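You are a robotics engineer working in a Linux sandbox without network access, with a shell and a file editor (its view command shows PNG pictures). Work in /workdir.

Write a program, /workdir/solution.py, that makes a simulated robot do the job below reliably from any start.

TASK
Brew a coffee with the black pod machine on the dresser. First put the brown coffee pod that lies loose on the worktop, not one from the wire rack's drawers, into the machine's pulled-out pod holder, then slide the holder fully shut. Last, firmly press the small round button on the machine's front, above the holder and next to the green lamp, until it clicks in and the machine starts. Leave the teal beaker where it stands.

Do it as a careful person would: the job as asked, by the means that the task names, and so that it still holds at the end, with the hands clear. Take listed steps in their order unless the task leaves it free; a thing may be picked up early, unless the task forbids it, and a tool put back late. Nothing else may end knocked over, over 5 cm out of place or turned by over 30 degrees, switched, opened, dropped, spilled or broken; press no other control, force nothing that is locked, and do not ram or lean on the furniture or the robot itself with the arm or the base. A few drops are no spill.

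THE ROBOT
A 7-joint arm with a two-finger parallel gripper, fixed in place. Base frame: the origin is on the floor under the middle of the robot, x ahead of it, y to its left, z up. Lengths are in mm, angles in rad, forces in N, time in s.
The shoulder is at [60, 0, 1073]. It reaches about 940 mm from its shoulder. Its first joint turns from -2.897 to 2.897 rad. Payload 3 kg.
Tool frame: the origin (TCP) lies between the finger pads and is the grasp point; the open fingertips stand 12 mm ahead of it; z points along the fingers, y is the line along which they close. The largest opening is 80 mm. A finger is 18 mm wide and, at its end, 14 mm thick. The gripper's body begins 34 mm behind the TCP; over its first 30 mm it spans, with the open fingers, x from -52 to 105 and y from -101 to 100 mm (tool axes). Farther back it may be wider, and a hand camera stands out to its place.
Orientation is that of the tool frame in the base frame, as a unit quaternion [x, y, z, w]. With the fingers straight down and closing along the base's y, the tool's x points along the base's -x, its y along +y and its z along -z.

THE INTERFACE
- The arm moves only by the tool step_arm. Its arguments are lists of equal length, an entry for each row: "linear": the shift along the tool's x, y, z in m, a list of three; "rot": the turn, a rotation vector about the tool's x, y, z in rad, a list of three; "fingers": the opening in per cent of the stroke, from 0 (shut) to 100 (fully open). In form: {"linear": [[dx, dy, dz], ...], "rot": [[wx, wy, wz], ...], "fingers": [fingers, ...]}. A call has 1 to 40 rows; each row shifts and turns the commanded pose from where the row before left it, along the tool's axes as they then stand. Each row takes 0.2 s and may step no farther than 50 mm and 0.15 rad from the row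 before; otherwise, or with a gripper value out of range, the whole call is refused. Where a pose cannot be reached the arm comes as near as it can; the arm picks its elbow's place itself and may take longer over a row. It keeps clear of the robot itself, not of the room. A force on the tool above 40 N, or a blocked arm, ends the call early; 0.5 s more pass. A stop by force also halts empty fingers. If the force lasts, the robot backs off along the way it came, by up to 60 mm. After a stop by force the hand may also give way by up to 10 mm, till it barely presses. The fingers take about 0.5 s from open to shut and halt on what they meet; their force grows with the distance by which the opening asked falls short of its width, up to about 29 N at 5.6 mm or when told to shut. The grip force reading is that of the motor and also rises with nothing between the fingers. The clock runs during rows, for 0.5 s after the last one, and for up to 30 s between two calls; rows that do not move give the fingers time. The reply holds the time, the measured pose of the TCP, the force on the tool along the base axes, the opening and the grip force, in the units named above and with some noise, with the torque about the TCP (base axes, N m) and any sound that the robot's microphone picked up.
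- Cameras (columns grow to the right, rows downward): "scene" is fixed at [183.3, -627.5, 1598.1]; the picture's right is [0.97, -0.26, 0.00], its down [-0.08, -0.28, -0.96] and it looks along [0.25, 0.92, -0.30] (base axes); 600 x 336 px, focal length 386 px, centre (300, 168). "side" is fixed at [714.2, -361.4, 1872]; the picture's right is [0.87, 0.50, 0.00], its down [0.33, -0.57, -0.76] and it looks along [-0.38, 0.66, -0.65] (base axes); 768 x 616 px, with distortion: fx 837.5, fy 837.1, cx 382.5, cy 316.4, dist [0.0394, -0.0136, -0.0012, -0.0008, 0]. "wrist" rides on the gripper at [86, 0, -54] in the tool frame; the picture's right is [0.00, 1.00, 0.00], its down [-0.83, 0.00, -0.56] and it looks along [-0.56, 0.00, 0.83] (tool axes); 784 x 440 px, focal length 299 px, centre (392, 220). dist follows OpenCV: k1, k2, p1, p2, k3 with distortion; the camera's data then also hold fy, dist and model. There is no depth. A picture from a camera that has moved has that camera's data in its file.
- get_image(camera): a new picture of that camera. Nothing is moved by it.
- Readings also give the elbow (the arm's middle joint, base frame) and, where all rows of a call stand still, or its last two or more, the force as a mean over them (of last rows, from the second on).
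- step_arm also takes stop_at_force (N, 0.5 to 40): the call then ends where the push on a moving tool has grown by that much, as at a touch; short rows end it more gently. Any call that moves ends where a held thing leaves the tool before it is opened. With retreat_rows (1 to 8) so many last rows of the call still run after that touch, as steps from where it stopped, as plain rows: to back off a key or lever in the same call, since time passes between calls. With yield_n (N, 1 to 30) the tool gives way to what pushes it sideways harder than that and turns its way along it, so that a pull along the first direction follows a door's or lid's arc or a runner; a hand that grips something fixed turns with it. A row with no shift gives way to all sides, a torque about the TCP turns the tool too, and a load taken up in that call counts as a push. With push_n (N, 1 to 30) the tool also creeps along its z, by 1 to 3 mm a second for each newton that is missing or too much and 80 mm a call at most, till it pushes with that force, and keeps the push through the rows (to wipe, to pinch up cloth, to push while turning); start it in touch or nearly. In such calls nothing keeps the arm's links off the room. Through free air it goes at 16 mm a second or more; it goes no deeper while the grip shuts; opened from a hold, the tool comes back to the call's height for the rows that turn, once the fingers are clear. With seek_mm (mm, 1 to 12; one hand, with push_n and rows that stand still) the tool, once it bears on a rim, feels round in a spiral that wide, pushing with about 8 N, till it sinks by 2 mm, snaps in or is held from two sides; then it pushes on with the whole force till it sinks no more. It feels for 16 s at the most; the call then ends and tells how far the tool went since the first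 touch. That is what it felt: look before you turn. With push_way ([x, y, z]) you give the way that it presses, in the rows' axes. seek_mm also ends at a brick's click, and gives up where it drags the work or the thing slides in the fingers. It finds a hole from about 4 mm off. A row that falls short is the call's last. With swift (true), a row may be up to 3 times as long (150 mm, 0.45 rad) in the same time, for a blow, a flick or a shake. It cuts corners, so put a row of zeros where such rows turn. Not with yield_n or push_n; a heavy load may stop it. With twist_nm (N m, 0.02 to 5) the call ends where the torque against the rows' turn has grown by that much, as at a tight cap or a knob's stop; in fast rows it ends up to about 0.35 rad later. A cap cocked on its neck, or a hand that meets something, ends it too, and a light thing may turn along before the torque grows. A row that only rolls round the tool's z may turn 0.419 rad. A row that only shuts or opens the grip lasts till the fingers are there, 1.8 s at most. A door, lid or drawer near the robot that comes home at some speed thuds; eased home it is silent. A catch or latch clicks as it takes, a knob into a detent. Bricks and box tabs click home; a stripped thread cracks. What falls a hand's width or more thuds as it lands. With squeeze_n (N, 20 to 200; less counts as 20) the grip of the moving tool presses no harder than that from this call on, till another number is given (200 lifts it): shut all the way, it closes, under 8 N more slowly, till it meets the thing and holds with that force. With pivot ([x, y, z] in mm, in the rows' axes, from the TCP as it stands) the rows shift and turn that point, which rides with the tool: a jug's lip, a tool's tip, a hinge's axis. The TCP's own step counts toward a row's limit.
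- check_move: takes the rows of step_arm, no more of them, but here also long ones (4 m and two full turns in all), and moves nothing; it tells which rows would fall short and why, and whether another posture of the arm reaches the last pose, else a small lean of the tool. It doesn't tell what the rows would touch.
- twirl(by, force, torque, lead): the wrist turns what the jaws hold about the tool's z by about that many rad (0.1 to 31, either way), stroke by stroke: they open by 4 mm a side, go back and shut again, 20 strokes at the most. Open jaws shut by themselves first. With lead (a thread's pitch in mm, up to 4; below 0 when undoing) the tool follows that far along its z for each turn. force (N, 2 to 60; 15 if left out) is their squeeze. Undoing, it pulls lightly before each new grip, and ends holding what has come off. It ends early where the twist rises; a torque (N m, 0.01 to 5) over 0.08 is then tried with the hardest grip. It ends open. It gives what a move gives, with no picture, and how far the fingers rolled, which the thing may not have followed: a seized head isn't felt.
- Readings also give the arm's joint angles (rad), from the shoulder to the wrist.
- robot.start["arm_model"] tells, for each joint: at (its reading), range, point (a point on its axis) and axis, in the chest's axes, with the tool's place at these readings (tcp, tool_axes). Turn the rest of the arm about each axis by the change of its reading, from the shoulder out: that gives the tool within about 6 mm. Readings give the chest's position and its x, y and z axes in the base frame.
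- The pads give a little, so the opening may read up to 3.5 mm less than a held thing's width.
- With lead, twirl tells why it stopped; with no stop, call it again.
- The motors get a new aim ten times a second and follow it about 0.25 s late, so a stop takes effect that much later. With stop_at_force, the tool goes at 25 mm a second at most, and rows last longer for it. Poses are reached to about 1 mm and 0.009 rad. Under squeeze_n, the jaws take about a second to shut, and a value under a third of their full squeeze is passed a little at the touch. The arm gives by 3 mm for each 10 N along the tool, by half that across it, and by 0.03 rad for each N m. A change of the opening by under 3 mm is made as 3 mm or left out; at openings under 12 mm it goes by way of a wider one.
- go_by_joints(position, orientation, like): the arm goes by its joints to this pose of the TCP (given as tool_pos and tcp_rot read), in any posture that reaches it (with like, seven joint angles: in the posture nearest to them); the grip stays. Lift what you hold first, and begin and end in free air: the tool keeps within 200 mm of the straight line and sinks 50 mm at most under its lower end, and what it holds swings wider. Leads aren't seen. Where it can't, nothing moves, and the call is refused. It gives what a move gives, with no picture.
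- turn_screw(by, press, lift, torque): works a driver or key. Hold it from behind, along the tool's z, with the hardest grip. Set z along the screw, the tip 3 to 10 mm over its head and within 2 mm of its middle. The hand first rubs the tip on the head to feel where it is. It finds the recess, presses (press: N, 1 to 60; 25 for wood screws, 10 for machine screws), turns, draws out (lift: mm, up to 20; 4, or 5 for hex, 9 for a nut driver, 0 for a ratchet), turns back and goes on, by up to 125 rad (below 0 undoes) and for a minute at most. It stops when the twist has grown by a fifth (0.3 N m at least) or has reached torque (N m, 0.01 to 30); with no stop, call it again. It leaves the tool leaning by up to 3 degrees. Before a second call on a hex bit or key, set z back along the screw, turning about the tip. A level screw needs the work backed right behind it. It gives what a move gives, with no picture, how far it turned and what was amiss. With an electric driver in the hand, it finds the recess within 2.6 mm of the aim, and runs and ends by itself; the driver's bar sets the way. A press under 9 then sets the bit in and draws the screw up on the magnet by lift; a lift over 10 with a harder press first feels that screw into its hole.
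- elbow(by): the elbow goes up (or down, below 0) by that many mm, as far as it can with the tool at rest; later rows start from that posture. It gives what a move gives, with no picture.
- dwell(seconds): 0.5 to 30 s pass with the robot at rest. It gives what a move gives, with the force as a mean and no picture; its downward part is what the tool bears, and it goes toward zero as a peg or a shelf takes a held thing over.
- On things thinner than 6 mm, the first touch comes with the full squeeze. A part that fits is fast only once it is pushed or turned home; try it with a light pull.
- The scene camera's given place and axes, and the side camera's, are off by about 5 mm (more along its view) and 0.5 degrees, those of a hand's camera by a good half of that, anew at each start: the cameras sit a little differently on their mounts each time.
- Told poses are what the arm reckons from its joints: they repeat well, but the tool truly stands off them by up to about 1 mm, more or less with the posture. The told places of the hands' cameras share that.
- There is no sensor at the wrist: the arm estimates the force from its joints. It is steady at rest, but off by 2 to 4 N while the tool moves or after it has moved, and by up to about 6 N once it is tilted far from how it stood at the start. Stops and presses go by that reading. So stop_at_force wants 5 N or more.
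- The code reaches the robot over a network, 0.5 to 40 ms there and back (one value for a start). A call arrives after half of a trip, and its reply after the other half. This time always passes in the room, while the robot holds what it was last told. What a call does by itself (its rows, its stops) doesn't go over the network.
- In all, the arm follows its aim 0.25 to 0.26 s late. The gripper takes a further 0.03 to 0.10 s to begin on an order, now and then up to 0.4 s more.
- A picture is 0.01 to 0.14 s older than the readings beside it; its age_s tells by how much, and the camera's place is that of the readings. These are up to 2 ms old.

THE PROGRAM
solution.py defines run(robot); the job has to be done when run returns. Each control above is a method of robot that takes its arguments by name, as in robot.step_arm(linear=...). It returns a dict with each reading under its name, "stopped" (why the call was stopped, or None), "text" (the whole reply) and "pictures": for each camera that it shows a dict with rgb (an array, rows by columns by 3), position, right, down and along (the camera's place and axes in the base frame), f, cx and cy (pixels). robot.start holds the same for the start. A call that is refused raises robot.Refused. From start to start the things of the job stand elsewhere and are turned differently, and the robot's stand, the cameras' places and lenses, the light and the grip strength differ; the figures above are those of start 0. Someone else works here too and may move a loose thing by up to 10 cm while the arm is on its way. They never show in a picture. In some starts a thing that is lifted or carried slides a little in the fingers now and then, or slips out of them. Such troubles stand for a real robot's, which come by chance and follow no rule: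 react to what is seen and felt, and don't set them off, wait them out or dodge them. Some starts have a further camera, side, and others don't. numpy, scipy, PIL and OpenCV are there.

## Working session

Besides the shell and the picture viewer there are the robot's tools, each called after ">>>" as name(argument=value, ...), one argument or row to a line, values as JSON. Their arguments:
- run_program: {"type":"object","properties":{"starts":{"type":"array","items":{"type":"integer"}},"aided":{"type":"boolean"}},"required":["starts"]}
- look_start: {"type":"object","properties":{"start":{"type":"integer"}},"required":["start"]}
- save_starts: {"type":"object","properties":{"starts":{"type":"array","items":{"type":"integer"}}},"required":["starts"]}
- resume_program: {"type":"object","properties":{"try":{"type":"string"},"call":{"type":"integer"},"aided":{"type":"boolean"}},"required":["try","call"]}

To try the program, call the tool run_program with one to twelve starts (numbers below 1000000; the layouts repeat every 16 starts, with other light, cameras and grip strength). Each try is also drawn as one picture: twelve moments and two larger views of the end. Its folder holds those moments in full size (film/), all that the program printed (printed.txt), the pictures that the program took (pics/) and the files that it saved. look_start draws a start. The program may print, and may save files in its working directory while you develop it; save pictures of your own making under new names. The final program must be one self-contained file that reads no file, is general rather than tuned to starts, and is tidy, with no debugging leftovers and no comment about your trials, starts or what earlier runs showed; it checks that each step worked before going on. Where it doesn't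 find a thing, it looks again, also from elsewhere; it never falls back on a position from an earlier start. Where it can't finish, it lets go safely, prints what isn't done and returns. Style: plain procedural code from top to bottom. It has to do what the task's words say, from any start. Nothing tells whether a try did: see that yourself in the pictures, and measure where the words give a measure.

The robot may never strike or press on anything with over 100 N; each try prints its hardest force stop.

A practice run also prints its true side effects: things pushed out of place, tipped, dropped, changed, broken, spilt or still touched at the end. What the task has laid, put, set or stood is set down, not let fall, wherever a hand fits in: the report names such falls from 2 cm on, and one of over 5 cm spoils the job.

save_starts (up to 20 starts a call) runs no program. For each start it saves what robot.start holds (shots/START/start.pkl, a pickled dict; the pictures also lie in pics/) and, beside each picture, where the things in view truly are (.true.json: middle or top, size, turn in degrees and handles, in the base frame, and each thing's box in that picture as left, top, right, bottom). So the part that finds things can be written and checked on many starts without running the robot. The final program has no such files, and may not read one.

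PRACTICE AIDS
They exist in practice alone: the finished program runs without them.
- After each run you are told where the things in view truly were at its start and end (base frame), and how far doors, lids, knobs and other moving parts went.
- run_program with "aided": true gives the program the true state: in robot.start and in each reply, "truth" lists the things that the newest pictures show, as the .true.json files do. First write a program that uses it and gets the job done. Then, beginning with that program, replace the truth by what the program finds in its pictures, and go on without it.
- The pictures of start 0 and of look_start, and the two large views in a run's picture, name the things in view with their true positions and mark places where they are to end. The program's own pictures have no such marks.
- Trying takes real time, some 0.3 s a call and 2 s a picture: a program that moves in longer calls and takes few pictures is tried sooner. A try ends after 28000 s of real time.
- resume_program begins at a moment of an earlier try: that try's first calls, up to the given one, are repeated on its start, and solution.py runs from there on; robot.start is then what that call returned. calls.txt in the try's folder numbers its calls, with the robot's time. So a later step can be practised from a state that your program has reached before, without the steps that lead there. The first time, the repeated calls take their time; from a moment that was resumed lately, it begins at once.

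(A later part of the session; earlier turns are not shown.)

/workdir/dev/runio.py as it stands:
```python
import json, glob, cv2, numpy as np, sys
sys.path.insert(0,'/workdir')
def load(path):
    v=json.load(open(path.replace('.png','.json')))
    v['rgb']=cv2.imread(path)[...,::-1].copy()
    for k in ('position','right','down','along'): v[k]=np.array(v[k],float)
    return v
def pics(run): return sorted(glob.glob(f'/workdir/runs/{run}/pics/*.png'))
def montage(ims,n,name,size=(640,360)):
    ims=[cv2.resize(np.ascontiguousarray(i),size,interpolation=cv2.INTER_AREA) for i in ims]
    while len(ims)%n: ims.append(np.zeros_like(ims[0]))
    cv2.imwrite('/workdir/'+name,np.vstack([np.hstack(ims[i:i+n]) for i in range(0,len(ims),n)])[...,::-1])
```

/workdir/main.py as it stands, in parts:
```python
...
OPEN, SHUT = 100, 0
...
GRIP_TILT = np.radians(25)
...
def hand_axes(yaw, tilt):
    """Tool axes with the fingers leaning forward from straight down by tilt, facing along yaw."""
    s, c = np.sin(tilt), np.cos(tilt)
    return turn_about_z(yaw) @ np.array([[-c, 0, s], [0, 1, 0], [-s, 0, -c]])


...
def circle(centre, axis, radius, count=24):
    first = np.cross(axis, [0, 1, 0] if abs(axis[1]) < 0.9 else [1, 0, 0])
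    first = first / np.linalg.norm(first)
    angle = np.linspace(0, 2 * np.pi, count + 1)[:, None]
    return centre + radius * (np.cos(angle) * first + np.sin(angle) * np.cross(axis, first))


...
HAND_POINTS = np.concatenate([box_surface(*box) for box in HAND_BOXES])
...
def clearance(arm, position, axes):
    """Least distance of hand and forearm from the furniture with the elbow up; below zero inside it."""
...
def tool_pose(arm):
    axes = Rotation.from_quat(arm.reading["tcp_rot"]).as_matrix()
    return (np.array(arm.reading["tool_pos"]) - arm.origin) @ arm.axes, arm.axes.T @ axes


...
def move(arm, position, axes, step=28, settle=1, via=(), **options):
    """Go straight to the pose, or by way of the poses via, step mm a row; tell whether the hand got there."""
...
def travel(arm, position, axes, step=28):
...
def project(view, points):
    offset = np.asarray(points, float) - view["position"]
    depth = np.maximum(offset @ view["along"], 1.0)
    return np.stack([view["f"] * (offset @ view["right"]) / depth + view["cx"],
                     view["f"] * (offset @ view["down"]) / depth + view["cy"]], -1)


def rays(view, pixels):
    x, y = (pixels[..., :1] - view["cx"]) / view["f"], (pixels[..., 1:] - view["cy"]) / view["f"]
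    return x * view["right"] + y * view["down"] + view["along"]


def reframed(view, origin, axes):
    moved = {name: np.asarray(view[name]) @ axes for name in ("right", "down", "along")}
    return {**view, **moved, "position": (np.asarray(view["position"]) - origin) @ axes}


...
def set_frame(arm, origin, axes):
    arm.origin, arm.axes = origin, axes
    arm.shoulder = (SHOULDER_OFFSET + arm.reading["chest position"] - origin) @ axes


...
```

```bash
cd /workdir; grep "force on" runs/019_start311/printed.txt; sed -n 50,68p runs/019_start311/calls.txt | cut -c1-200; python - <<'E'
import sys; sys.path.insert(0,'dev')
from runio import *
P=pics('019_start311')
montage([load(p)['rgb'] for p in P if p[-13:-10] in ('063','071','082','085','110','122')],2,'c1.png',(784,440))
E
```

```text
DBG travel failed [  50.  176. -226.] False stopped in row 5: the force on the tool passed its limit at 80 N (the readings are from after the stop); the commanded pose is now the measured one [  47.  176. -225.]
DBG travel failed [ -22.  141. -227.] False stopped in row 13: the force on the tool passed its limit at 40 N (the readings are from after the stop); the commanded pose is now the measured one [ -23.  141. -226.]
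50 46.1 s get_image
51 46.2 s check_move
52 47.7 s step_arm
53 48.5 s elbow
54 48.6 s get_image
55 50.4 s step_arm
56 50.4 s check_move
57 52.7 s step_arm
58 52.8 s get_image
59 53.3 s check_move
60 56.4 s step_arm
61 56.5 s get_image
62 63.8 s check_move
63 63.9 s check_move
64 67.4 s step_arm
65 69.0 s step_arm
66 70.1 s step_arm
67 70.2 s check_move
68 74.3 s step_arm
```

View /workdir/c1.png

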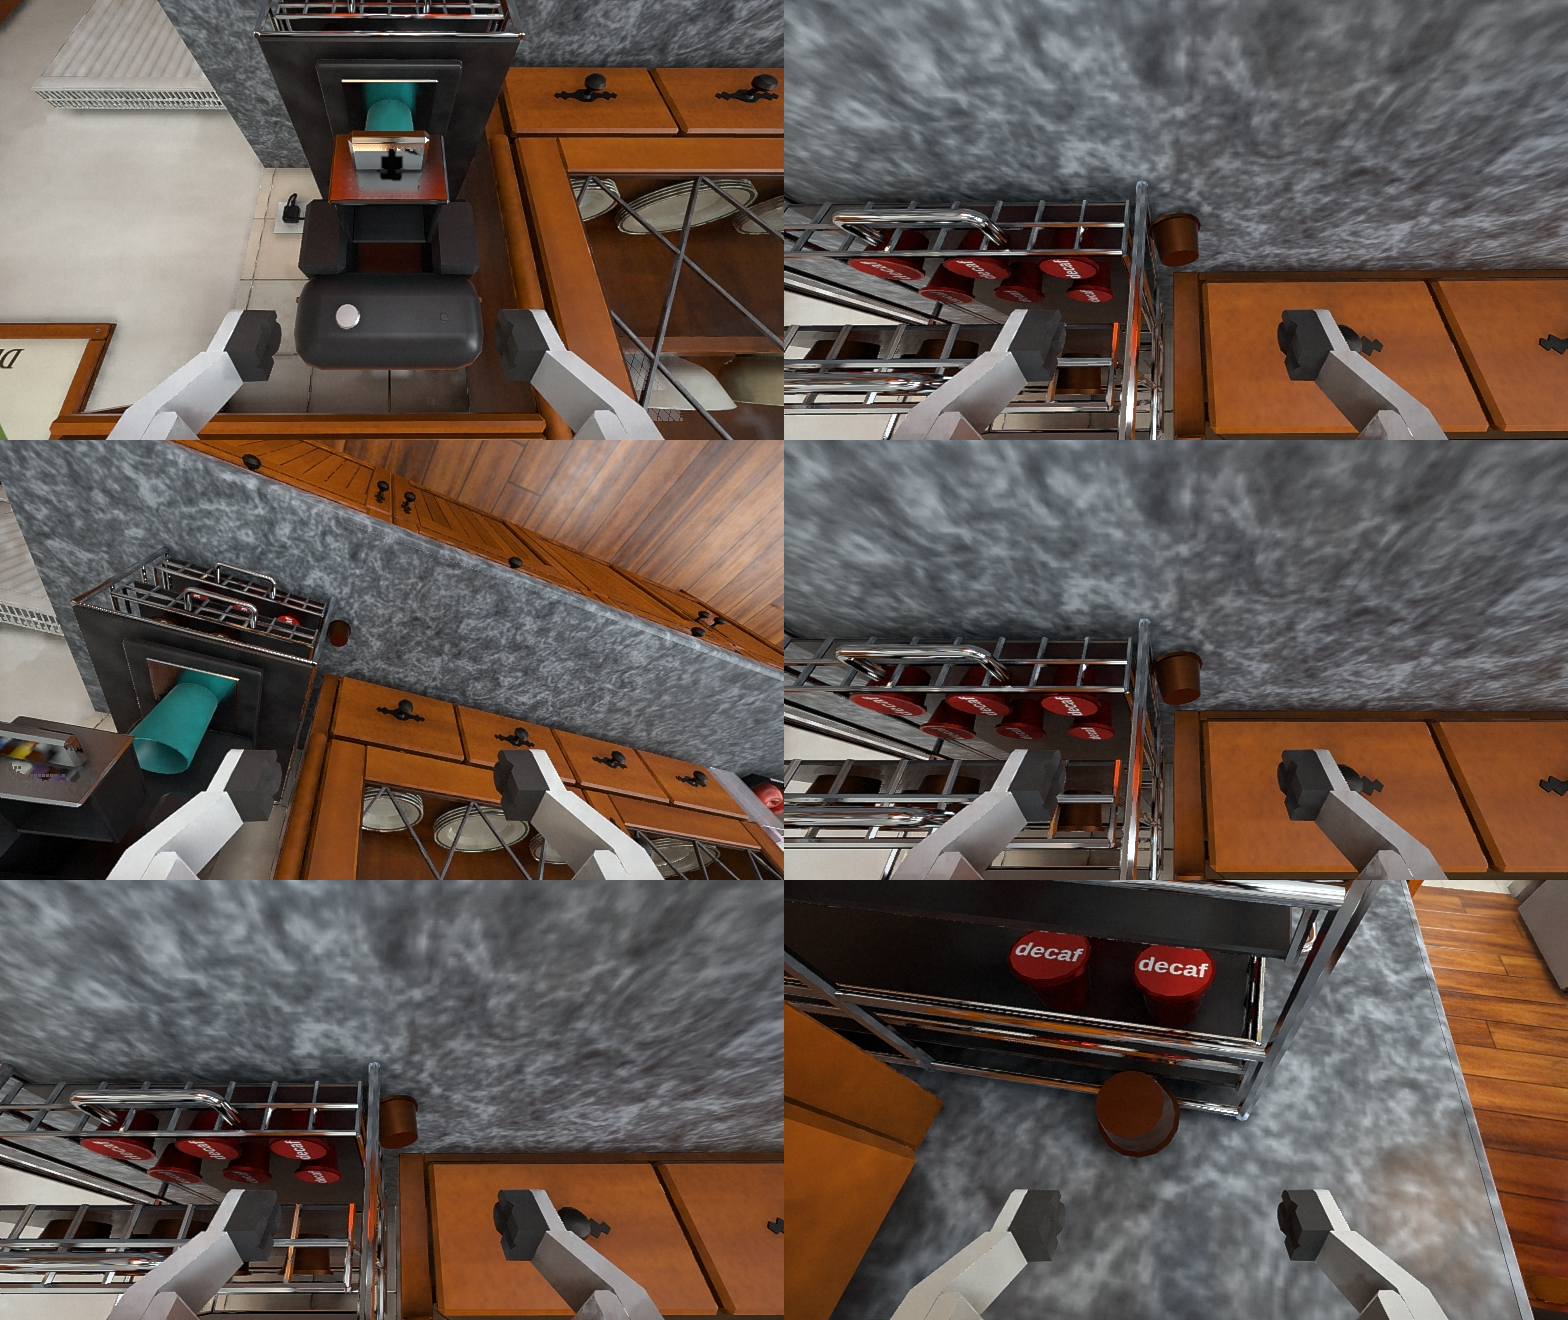

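```bash
cd /workdir; cat > dev/t27.py <<'E'
from runio import *
import main as S
o=np.array([626,-280,1256.]); R=np.eye(3)
def view(run,n,mount):
    v=load(f'/workdir/runs/{run}/pics/{n}_wrist.png')
    right,down,along=v['right'],v['down'],v['along']
    y=right; z=-0.56*down+0.83*along; z/=np.linalg.norm(z); x=np.cross(y,z)
    v['position']=v['position']+np.c_[x,y,z]@mount
    return S.reframed(v,o,R)
ims=[]
for n in ('054','058','063','068'):
    v=view('019_start311',n,[5.3,1.4,-3.9]); print(n,v['position'].round())
    c=S.project(v,[8,137,-166]); k=8
    M=np.array([[k,0,400-k*c[0]],[0,k,300-k*c[1]]])
    im=cv2.warpAffine(v['rgb'],M,(800,600),flags=cv2.INTER_CUBIC)
    for a,b in (([8,137,-166],[8,0,-166]),([8,137,-166],[200,137,-166]),([8,137,-166],[8,137,-346])):
        p=S.project(v,[a,b])@M[:,:2].T+M[:,2]
        cv2.line(im,tuple(p[0].astype(int).tolist()),tuple(p[1].astype(int).tolist()),(255,0,255),1)
    for q in ([8,147,-166],[-2,137,-166],[8,137,-156]):
        p=S.project(v,q)@M[:,:2].T+M[:,2]; cv2.circle(im,tuple(p.astype(int).tolist()),3,(0,255,0),-1)
    ims.append(im)
montage(ims,2,'c1.png',(800,600))
E
cd dev; python t27.py
```

```text
054 [-234.   88.  143.]
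058 [-235.  -85.  144.]
063 [-183.    1.  119.]
068 [-258.  139.  118.]
```

View /workdir/c1.png

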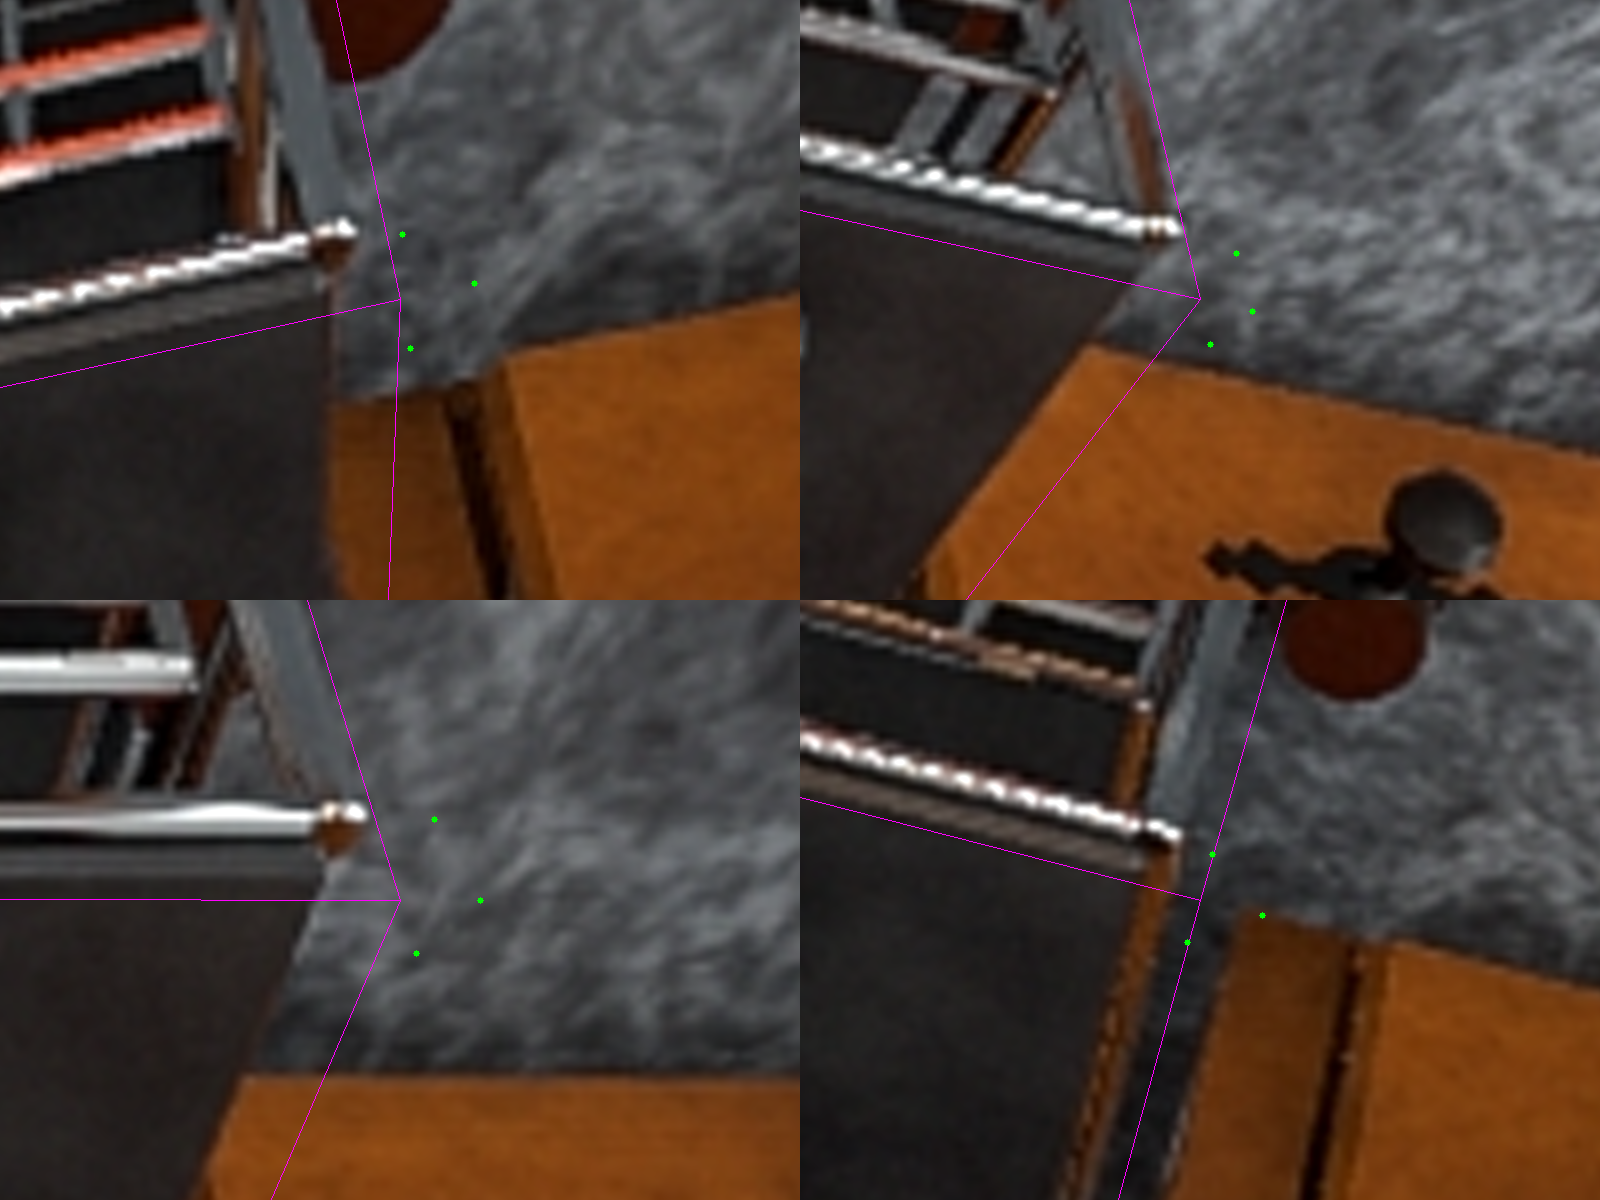

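```bash
cd /workdir; cat > dev/t28.py <<'E'
from runio import *
import main as S
o=np.array([626,-280,1256.]); R=np.eye(3)
def view(run,n,mount=[5.3,1.4,-3.9]):
    v=load(f'/workdir/runs/{run}/pics/{n}_wrist.png')
    right,down,along=v['right'],v['down'],v['along']
    y=right; z=-0.56*down+0.83*along; z/=np.linalg.norm(z); x=np.cross(y,z)
    v['position']=v['position']+np.c_[x,y,z]@mount
    return S.reframed(v,o,R)
def tri(obs):
    A=np.zeros((3,3));b=np.zeros(3)
    for v,p in obs:
        d=S.rays(v,np.array(p,float)); d/=np.linalg.norm(d); P=np.eye(3)-np.outer(d,d); A+=P; b+=P@v['position']
    x=np.linalg.solve(A,b); return x.round(1),[ (S.project(v,x)-p).round(1).tolist() for v,p in obs]
if __name__=='__main__':
    obs=[]
    for n,p in (('054',(355,232)),('058',(380,228)),('063',(365,212)),('068',(382,233))):
        v=view('019_start311',n); c=S.project(v,[8,137,-166]); obs.append((v,c+(np.array(p)-[400,300])/8))
    print(tri(obs))
    ims=[]
    for n in ('063','068','071','122'):
        v=view('019_start311',n); print(n,v['position'].round())
        c=S.project(v,[158,200,-230]); k=4 if n in('063','068') else 2
        M=np.array([[k,0,400-k*c[0]],[0,k,300-k*c[1]]])
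        im=cv2.warpAffine(v['rgb'],M,(800,600),flags=cv2.INTER_CUBIC)
        for a,b in [([158,146,z],[158,300,z]) for z in (-346,-300,-250,-200,-150)]+[([158,146,-346],[158,146,-150])]:
            p=S.project(v,[a,b])@M[:,:2].T+M[:,2]
            cv2.line(im,tuple(p[0].astype(int).tolist()),tuple(p[1].astype(int).tolist()),(255,0,255),1)
        ims.append(im)
    montage(ims,2,'c1.png',(800,600))
E
cd dev; python t28.py
```

```text
(array([   2.6,  131.7, -174.7]), [[-0.2, 0.1], [0.3, 0.3], [-0.4, -0.0], [0.2, -0.2]])
063 [-183.    1.  119.]
068 [-258.  139.  118.]
071 [-164.  154. -215.]
122 [  31.  203. -189.]
```

View /workdir/c1.png

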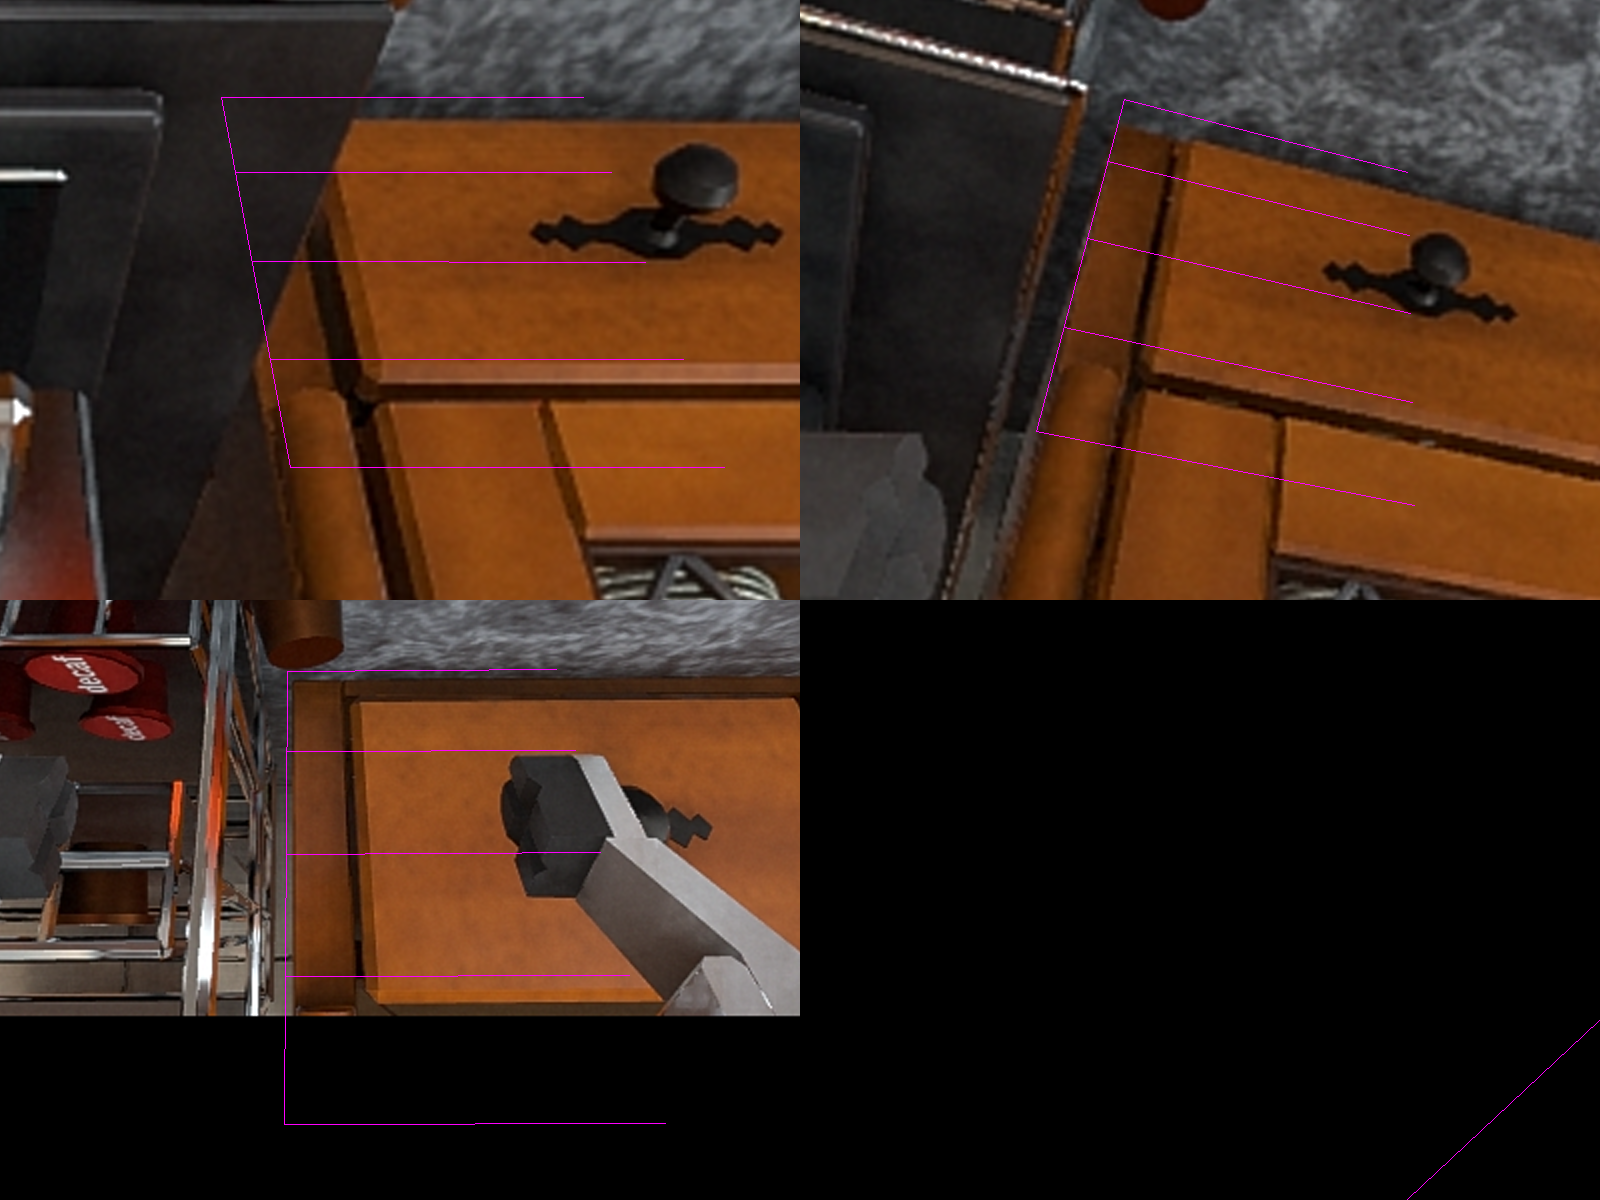

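```bash
cd /workdir/dev; python - <<'E'
from t28 import *
def ob(n,p):
    v=view('019_start311',n); c=S.project(v,[158,200,-230]); k=4 if n in('063','068') else 2
    return v,c+(np.array(p)-[400,300])/k
print('drawer top',tri([ob('063',(381,377)),ob('068',(353,356)),ob('071',(378,391))]))
print('drawer bottom',tri([ob('068',(392,146)),ob('071',(361,102))]))
print('base',tri([ob('068',(320,128)),ob('071',(294,82))]))
# rack: lower front corner, handle
v=view('019_start311','071'); 
for n in ('071','085','110'):
    v=view('019_start311',n); print(n,v['position'].round())
def onplane(v,p,z):
    d=S.rays(v,np.array(p,float)); return (v['position']+d*(z-v['position'][2])/d[2]).round(1)
print(onplane(view('019_start311','071'),(1141-784,181),-346))
print(onplane(view('019_start311','122'),(1245-784,1118-880),-346))
E
python - <<'E'
import sys; sys.path.insert(0,'/workdir/dev')
from runio import *
import os
print(os.listdir('/workdir/runs/019_start311'))
E
sed -n 64,67p /workdir/runs/019_start311/calls.txt
```

```text
drawer top (array([ 158.8,  185.9, -194.4]), [[-0.4, -1.0], [0.9, 1.0], [-1.3, 0.1]])
drawer bottom (array([ 161. ,  186. , -328.3]), [[0.7, 0.1], [-1.3, 0.1]])
base (array([ 179.6,  148.8, -347.7]), [[0.3, 0.1], [-0.6, -0.0]])
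071 [-164.  154. -215.]
085 [-164.  153. -215.]
110 [-165.  143. -215.]
[-1.000e-01  1.292e+02 -3.460e+02]
[   3.2  132.8 -346. ]
['film', 'calls.txt', 'solution.py', 'printed.txt', 'pics', 'film.png']
64 67.4 s step_arm
65 69.0 s step_arm
66 70.1 s step_arm
67 70.2 s check_move
```

```bash
cd /workdir; cat > dev/probe.py <<'E'


def run(robot):
    np.set_printoptions(precision=1, suppress=True)
    arm = SimpleNamespace(robot=robot, reading=robot.start, heard="", fingers=OPEN, mount=np.zeros(3), slide=0.0, failed_grips=[])
    set_frame(arm, np.array([626, -280, 1256.]), np.eye(3))
    p, axes = tool_pose(arm)
    print(p, axes.round(2).tolist(), robot.dwell(seconds=0.5)["contact_force"], arm.reading["ft_torque"], arm.reading["joint angles"])
    def probe(goal, axes):
        r0 = robot.dwell(seconds=0.5)
        move(arm, goal, axes, step=5, stop_at_force=14)
        r = arm.reading
        print(np.array(goal), tool_pose(arm)[0], r["stopped"] and r["stopped"][:60], np.array(r["contact_force"]) - r0["contact_force"], (np.array(r["ft_torque"]) - r0["ft_torque"]).round(2).tolist(), clearance(arm, *tool_pose(arm)).round(1))
    probe([70, p[1], p[2]], axes)
    robot.get_image(camera="scene"); robot.get_image(camera="side")
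    move(arm, [20, 200, p[2]], axes)
    probe([70, 200, p[2]], axes)
    move(arm, [20, 200, -290], axes)
    probe([70, 200, -290], axes)
    move(arm, [30, 200, -290], axes)
    probe([30, 150, -290], axes)
    move(arm, [30, 200, -290], axes)
    move(arm, [30, 200, -232], axes)
    probe([30, 150, -232], axes)
    move(arm, [30, 200, -232], axes)
E
cat main.py dev/probe.py > solution.py
```

```text
(no output)
```

>>> resume_program(
  try="019_start311",
  call=64,
)

```text
start 311: the program ran to its end; ended at 96 s after 19 calls; force stops 0; side effects: none; picture: runs/020_start311/film.png
truly, at the start (base frame, mm): coffee pod middle [658.0, 83.0, 925.0], turned 46.0 degrees; coffee machine holder top [626.0, -280.0, 1256.0], turned 180.0 degrees; pod holder middle [614.0, -280.0, 1268.0], slid to 85.0 (shut 0.0, open 85.0); coffee button middle [667.0, -310.0, 1344.0], slid to -0.0 (shut 0.0, open 3.0)
truly, at the end (base frame, mm): coffee pod middle [687.0, -125.0, 928.0], turned -61.0 degrees; coffee machine holder top [626.0, -280.0, 1256.0], turned -180.0 degrees; pod holder middle [614.0, -280.0, 1268.0], slid to 85.0 (shut 0.0, open 85.0); coffee button middle [667.0, -310.0, 1344.0], slid to -0.0 (shut 0.0, open 3.0); coffee pod middle [680.0, -210.0, 939.0], turned -180.0 degrees; coffee pod middle [750.0, -210.0, 1022.0], turned -180.0 degrees; coffee pod middle [750.0, -210.0, 939.0], turned -180.0 degrees; coffee pod middle [680.0, -280.0, 1022.0], turned -180.0 degrees; coffee pod middle [680.0, -280.0, 939.0], turned -180.0 degrees; coffee pod middle [750.0, -280.0, 1022.0], turned -180.0 degrees; coffee pod middle [750.0, -280.0, 939.0], turned -180.0 degrees; espresso beaker middle [710.0, -280.0, 1154.0], turned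 -180.0 degrees; tea light drawer middle [878.0, 28.0, 984.0], slid to -0.0 (shut 0.0, open 205.0); upper pod drawer middle [812.0, -280.0, 1011.0], slid to 0.0 (shut 0.0, open 200.0); wire pod rack middle [820.0, -280.0, 1000.0], turned -90.0 degrees; coffee pod middle [680.0, -350.0, 1022.0], turned -180.0 degrees
truly, parts that move: pod holder slides from 0 (shut) to 85 (open) mm: 85 at the start, 85 to 85 on the way, 85 at the end; coffee button slides from 0 (shut) to 3 (open) mm: -0 at the start, -0 to -0 on the way, -0 at the end; right china cupboard door turns from 0 (shut) to 100 (open) degrees: 0 at the start, 0 to 0 on the way, 0 at the end; upper pod drawer slides from 0 (shut) to 200 (open) mm: 0 at the start, 0 to 0 on the way, 0 at the end; lower pod drawer slides from 0 (shut) to 200 (open) mm: 0 at the start, 0 to 0 on the way, 0 at the end; tea light drawer slides from 0 (shut) to 205 (open) mm: -0 at the start, -0 to -0 on the way, -0 at the end
[ -57.4  175.6 -226.8] [[0.01, 1.0, -0.01], [0.9, -0.01, -0.43], [-0.43, -0.01, -0.9]] [-0.5, -0.6, 1.9] [-0.05, -0.14, 0.26] [-0.267, -0.038, 0.183, 2.258, -0.539, 0.965, 1.819]
[  70.   175.6 -226.8] [  50.4  175.2 -224.3] stopped in row 24: the force on the tool changed by as much  [-1.4  0.4  0.8] [0.13, -0.05, 0.01] 7.0
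[  70.   200.  -226.8] [  48.7  199.9 -227.4] stopped in row 8: the force on the tool changed by as much a [-3.   0.8 -1.2] [-0.1, -0.06, 0.27] 6.8
[  70  200 -290] [  51.4  199.1 -290.2] stopped in row 9: the force on the tool changed by as much a [ 1.2 -1.6  1.6] [0.23, 0.07, -0.01] 6.1
[  30  150 -290] [  30.1  160.2 -290.6] stopped in row 12: the force on the tool changed by as much  [0.  4.1 0.2] [-0.24, -0.03, -0.05] -6.7
[  30  150 -232] [  29.7  156.8 -232.2] stopped in row 11: the force on the tool changed by as much  [ 0.   3.2 -1. ] [-0.28, 0.0, -0.04] -7.4
```

```bash
cd /workdir; cat > dev/probe.py <<'E'


def run(robot):
    np.set_printoptions(precision=1, suppress=True)
    arm = SimpleNamespace(robot=robot, reading=robot.start, heard="", fingers=OPEN, mount=np.zeros(3), slide=0.0, failed_grips=[])
    set_frame(arm, np.array([626, -280, 1256.]), np.eye(3))
    p, axes = tool_pose(arm)
    move(arm, [-60, 400, -200], axes)
    for yaw, tilts in ((0, (12, 25, 30, 36, 42)), (100, (-32, -48, -60, -66, -72))):
        for t in tilts:
            axes = hand_axes(np.radians(yaw), np.radians(t))
            low = (HAND_POINTS @ axes[2]).min()
            travel(arm, [-20, 400, -346 - low + 50], axes)
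            move(arm, [-20, 400, -346 - low + 12], axes, step=10)
            move(arm, [-20, 400, -346 - low - 25], axes, step=1, stop_at_force=6)
            print(t, "model", low.round(1), "true", (-346 - tool_pose(arm)[0][2]).round(1), bool(arm.reading["stopped"]))
            move(arm, [-20, 400, -346 - low + 50], axes)
    axes = hand_axes(0, GRIP_TILT)
    for y in (0, 100):
        travel(arm, [-90, y, -290], axes)
        move(arm, [0, y, -290], axes, step=2, stop_at_force=6)
        print(y, tool_pose(arm)[0], clearance(arm, *tool_pose(arm)))
        move(arm, [-90, y, -290], axes)
        robot.get_image(camera="wrist")
E
cat main.py dev/probe.py > solution.py
```

```text
(no output)
```

>>> resume_program(
  try="019_start311",
  call=64,
)

```text
start 311: the program ran to its end; ended at 196 s after 75 calls; force stops 0; side effects: none; picture: runs/021_start311/film.png
truly, at the start (base frame, mm): coffee pod middle [658.0, 83.0, 925.0], turned 46.0 degrees; coffee machine holder top [626.0, -280.0, 1256.0], turned 180.0 degrees; pod holder middle [614.0, -280.0, 1268.0], slid to 85.0 (shut 0.0, open 85.0); coffee button middle [667.0, -310.0, 1344.0], slid to -0.0 (shut 0.0, open 3.0)
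truly, at the end (base frame, mm): coffee pod middle [687.0, -125.0, 928.0], turned -61.0 degrees; coffee machine holder top [626.0, -280.0, 1256.0], turned 180.0 degrees; pod holder middle [614.0, -280.0, 1268.0], slid to 85.0 (shut 0.0, open 85.0); coffee button middle [667.0, -310.0, 1344.0], slid to -0.0 (shut 0.0, open 3.0); coffee pod middle [680.0, -210.0, 939.0], turned -180.0 degrees; coffee pod middle [680.0, -280.0, 939.0], turned -180.0 degrees; coffee pod middle [680.0, -280.0, 1022.0], turned -180.0 degrees; coffee pod middle [750.0, -210.0, 939.0], turned -180.0 degrees; coffee pod middle [750.0, -210.0, 1022.0], turned -180.0 degrees; coffee pod middle [680.0, -350.0, 939.0], turned -180.0 degrees; coffee pod middle [680.0, -350.0, 1022.0], turned -180.0 degrees; coffee pod middle [750.0, -280.0, 939.0], turned -180.0 degrees; coffee pod middle [750.0, -280.0, 1022.0], turned -180.0 degrees; espresso beaker middle [710.0, -280.0, 1154.0], turned -180.0 degrees; coffee pod middle [750.0, -350.0, 939.0], turned -180.0 degrees; coffee pod middle [750.0, -350.0, 1022.0], turned -180.0 degrees
truly, parts that move: pod holder slides from 0 (shut) to 85 (open) mm: 85 at the start, 85 to 85 on the way, 85 at the end; coffee button slides from 0 (shut) to 3 (open) mm: -0 at the start, -0 to -0 on the way, -0 at the end; upper pod drawer slides from 0 (shut) to 200 (open) mm: 0 at the start, 0 to 0 on the way, 0 at the end; battery drawer slides from 0 (shut) to 394 (open) mm: 0 at the start, 0 to 0 on the way, 0 at the end; tea light drawer slides from 0 (shut) to 205 (open) mm: -0 at the start, -0 to -0 on the way, -0 at the end; clothes peg drawer slides from 0 (shut) to 205 (open) mm: 0 at the start, 0 to 0 on the way, 0 at the end; lower pod drawer slides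 from 0 (shut) to 200 (open) mm: 0 at the start, 0 to 0 on the way, 0 at the end
12 model -13.8 true -14.2 True
25 model -15.1 true -15.2 True
30 model -17.9 true -15.4 True
36 model -29.4 true -15.2 True
42 model -40.5 true -36.7 False
-32 model -15.5 true -15.1 True
-48 model -15.5 true -15.1 True
-60 model -25.0 true -22.5 True
-66 model -31.2 true -29.5 True
-72 model -37.1 true -35.6 True
0 [ -50.2    0.3 -289.3] 8.01122476527587
100 [ -16.4  100.1 -289.7] -5.788368726786047
```

```bash
cd /workdir; cat > dev/probe.py <<'E'


def run(robot):
    np.set_printoptions(precision=1, suppress=True)
    arm = SimpleNamespace(robot=robot, reading=robot.start, heard="", fingers=OPEN, mount=np.zeros(3), slide=0.0, failed_grips=[])
    set_frame(arm, np.array([626, -280, 1256.]), np.eye(3))
    p, axes = tool_pose(arm)
    move(arm, [-60, 430, -200], axes)
    def probe(yaw, t, y, z, x0, x1):
        axes = hand_axes(np.radians(yaw), np.radians(t))
        move(arm, [-40, y, z], axes)
        move(arm, [x0, y, z], axes)
        move(arm, [x1, y, z], axes, step=1.5, stop_at_force=6)
        print(yaw, t, y, z, tool_pose(arm)[0], clearance(arm, *tool_pose(arm)).round(1), bool(arm.reading["stopped"]))
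        move(arm, [-40, y, z], axes)
    probe(-90, 0, 430, -310, 35, 70)
    probe(-90, 25, 400, -310, 35, 70)
    probe(-90, 0, 307, -310, -5, 50)
    probe(0, 25, 430, -322, 110, 145)
    probe(0, 25, 430, -220, 110, 145)
    probe(0, 25, 307, -322, 70, 115)
    probe(90, 0, 430, -310, 35, 70)
    probe(90, 0, 430, -200, 35, 70)
E
cat main.py dev/probe.py > solution.py
```

```text
(no output)
```

>>> resume_program(
  try="019_start311",
  call=64,
)

```text
start 311: the program ran to its end; ended at 142 s after 33 calls; force stops 1, the hardest at 40 N; side effects: none; picture: runs/022_start311/film.png
truly, at the start (base frame, mm): coffee pod middle [658.0, 83.0, 925.0], turned 46.0 degrees; coffee machine holder top [626.0, -280.0, 1256.0], turned 180.0 degrees; pod holder middle [614.0, -280.0, 1268.0], slid to 85.0 (shut 0.0, open 85.0); coffee button middle [667.0, -310.0, 1344.0], slid to -0.0 (shut 0.0, open 3.0)
truly, at the end (base frame, mm): coffee pod middle [687.0, -125.0, 928.0], turned -61.0 degrees; coffee machine holder top [626.0, -280.0, 1256.0], turned 180.0 degrees; pod holder middle [614.0, -280.0, 1268.0], slid to 85.0 (shut 0.0, open 85.0); coffee button middle [667.0, -310.0, 1344.0], slid to -0.0 (shut 0.0, open 3.0); battery drawer middle [705.0, 175.0, 764.0], slid to 0.0 (shut 0.0, open 394.0); tea light drawer middle [878.0, 28.0, 984.0], slid to -0.0 (shut 0.0, open 205.0); clothes peg drawer middle [878.0, 283.0, 984.0], slid to -0.0 (shut 0.0, open 205.0); saucer middle [903.0, 38.0, 1124.0], turned -82.0 degrees; cake plate middle [928.0, 253.0, 1105.0], turned -87.0 degrees; cake plate middle [928.0, 253.0, 1111.0], turned -85.0 degrees; cake plate middle [928.0, 253.0, 1116.0], turned -84.0 degrees; cake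 plate middle [928.0, 253.0, 1122.0], turned -83.0 degrees; coffee pod middle [680.0, -210.0, 939.0], turned -180.0 degrees; coffee pod middle [750.0, -210.0, 1022.0], turned -180.0 degrees; coffee pod middle [750.0, -210.0, 939.0], turned -180.0 degrees; coffee pod middle [680.0, -280.0, 1022.0], turned -180.0 degrees
truly, parts that move: pod holder slides from 0 (shut) to 85 (open) mm: 85 at the start, 85 to 85 on the way, 85 at the end; coffee button slides from 0 (shut) to 3 (open) mm: -0 at the start, -0 to -0 on the way, -0 at the end; upper pod drawer slides from 0 (shut) to 200 (open) mm: 0 at the start, 0 to 0 on the way, 0 at the end; battery drawer slides from 0 (shut) to 394 (open) mm: 0 at the start, 0 to 0 on the way, 0 at the end; tea light drawer slides from 0 (shut) to 205 (open) mm: -0 at the start, -0 to -0 on the way, -0 at the end; clothes peg drawer slides from 0 (shut) to 205 (open) mm: 0 at the start, 0 to 0 on the way, -0 at the end; lower pod drawer slides from 0 (shut) to 200 (open) mm: 0 at the start, 0 to 0 on the way, 0 at the end; cork drawer slides from 0 (shut) to 205 (open) mm: 0 at the start, 0 to 0 on the way, 0 at the end
-90 0 430 -310 [  51.   430.3 -310.3] 6.3 True
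-90 25 400 -310 [  50.5  400.3 -309.7] 6.6 True
-90 0 307 -310 [  18.2  306.9 -310.1] -0.0 True
0 25 430 -322 [ 125.7  430.6 -322.5] 2.0 True
0 25 430 -220 [ 126.   430.1 -219.2] 1.8 True
0 25 307 -322 [  91.   307.4 -320.9] -2.3 True
90 0 430 -310 [  53.8  430.5 -309.9] 3.3 True
90 0 430 -200 [  53.4  430.1 -200.7] 3.4 True
```

```bash
cd /workdir; tail -34 runs/022_start311/calls.txt | cut -c1-140
```

```text
64 67.4 s step_arm
65 72.7 s step_arm
66 74.4 s step_arm
67 75.7 s step_arm
68 78.9 s step_arm
69 80.5 s step_arm
70 82.0 s step_arm
71 83.3 s step_arm
72 86.3 s step_arm
73 87.8 s step_arm
74 89.3 s step_arm
75 90.5 s step_arm
76 94.5 s step_arm
77 95.8 s step_arm
78 99.4 s step_arm
79 101.3 s step_arm
80 104.4 s step_arm
81 106.4 s step_arm
82 107.9 s step_arm
83 109.8 s step_arm
84 113.0 s step_arm
85 114.9 s step_arm
86 116.9 s step_arm
87 118.4 s step_arm
88 122.2 s step_arm
89 124.0 s step_arm
90 127.5 s step_arm
91 128.8 s step_arm
92 132.4 s step_arm
93 133.9 s step_arm
94 135.5 s step_arm
95 136.8 s step_arm
96 140.5 s step_arm
97 142.0 s step_arm
```

```bash
cd /workdir; cat >> dev/probe.py <<'E'
_move = move
def move(arm, position, axes, **k):
    r = _move(arm, position, axes, **k)
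    if arm.reading["stopped"] and "limit" in arm.reading["stopped"]:
        print("STOP", position, tool_pose(arm)[0], arm.reading["stopped"], arm.reading["contact_force"], arm.reading["joint angles"], np.array(arm.reading["elbow"]) - arm.origin)
    return r
E
cat main.py dev/probe.py > solution.py
```

```text
(no output)
```

>>> resume_program(
  try="019_start311",
  call=64,
)

```text
start 311: the program ran to its end; ended at 142 s after 33 calls; force stops 0; side effects: none; picture: runs/023_start311/film.png
truly, at the start (base frame, mm): coffee pod middle [658.0, 83.0, 925.0], turned 46.0 degrees; coffee machine holder top [626.0, -280.0, 1256.0], turned 180.0 degrees; pod holder middle [614.0, -280.0, 1268.0], slid to 85.0 (shut 0.0, open 85.0); coffee button middle [667.0, -310.0, 1344.0], slid to -0.0 (shut 0.0, open 3.0)
truly, at the end (base frame, mm): coffee pod middle [687.0, -125.0, 928.0], turned -61.0 degrees; coffee machine holder top [626.0, -280.0, 1256.0], turned 180.0 degrees; pod holder middle [614.0, -280.0, 1268.0], slid to 85.0 (shut 0.0, open 85.0); coffee button middle [667.0, -310.0, 1344.0], slid to -0.0 (shut 0.0, open 3.0); battery drawer middle [705.0, 175.0, 764.0], slid to 0.0 (shut 0.0, open 394.0); tea light drawer middle [878.0, 28.0, 984.0], slid to -0.0 (shut 0.0, open 205.0); clothes peg drawer middle [878.0, 283.0, 984.0], slid to -0.0 (shut 0.0, open 205.0); saucer middle [903.0, 38.0, 1124.0], turned -82.0 degrees; cake plate middle [928.0, 253.0, 1105.0], turned -87.0 degrees; cake plate middle [928.0, 253.0, 1111.0], turned -85.0 degrees; cake plate middle [928.0, 253.0, 1116.0], turned -84.0 degrees; cake plate middle [928.0, 253.0, 1122.0], turned -83.0 degrees; coffee pod middle [680.0, -210.0, 939.0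], turned -180.0 degrees; coffee pod middle [750.0, -210.0, 1022.0], turned -180.0 degrees; coffee pod middle [750.0, -210.0, 939.0], turned -180.0 degrees; coffee pod middle [680.0, -280.0, 1022.0], turned -180.0 degrees
truly, parts that move: pod holder slides from 0 (shut) to 85 (open) mm: 85 at the start, 85 to 85 on the way, 85 at the end; coffee button slides from 0 (shut) to 3 (open) mm: -0 at the start, -0 to -0 on the way, -0 at the end; upper pod drawer slides from 0 (shut) to 200 (open) mm: 0 at the start, 0 to 0 on the way, 0 at the end; battery drawer slides from 0 (shut) to 394 (open) mm: 0 at the start, 0 to 0 on the way, 0 at the end; tea light drawer slides from 0 (shut) to 205 (open) mm: -0 at the start, -0 to -0 on the way, -0 at the end; clothes peg drawer slides from 0 (shut) to 205 (open) mm: 0 at the start, 0 to 0 on the way, -0 at the end; lower pod drawer slides from 0 (shut) to 200 (open) mm: 0 at the start, 0 to 0 on the way, 0 at the end; cork drawer slides from 0 (shut) to 205 (open) mm: 0 at the start, 0 to 0 on the way, 0 at the end
-90 0 430 -310 [  51.   430.3 -310.3] 6.3 True
-90 25 400 -310 [  50.3  400.8 -310.1] 6.7 True
-90 0 307 -310 [  18.   307.6 -309.9] 0.1 True
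0 25 430 -322 [ 126.1  430.7 -322.5] 1.7 True
0 25 430 -220 [ 126.3  429.  -218.8] 1.9 True
0 25 307 -322 [  90.8  307.  -321.9] -2.1 True
90 0 430 -310 [  53.6  430.2 -310.1] 3.4 True
90 0 430 -200 [  53.3  430.7 -199.9] 3.4 True
```

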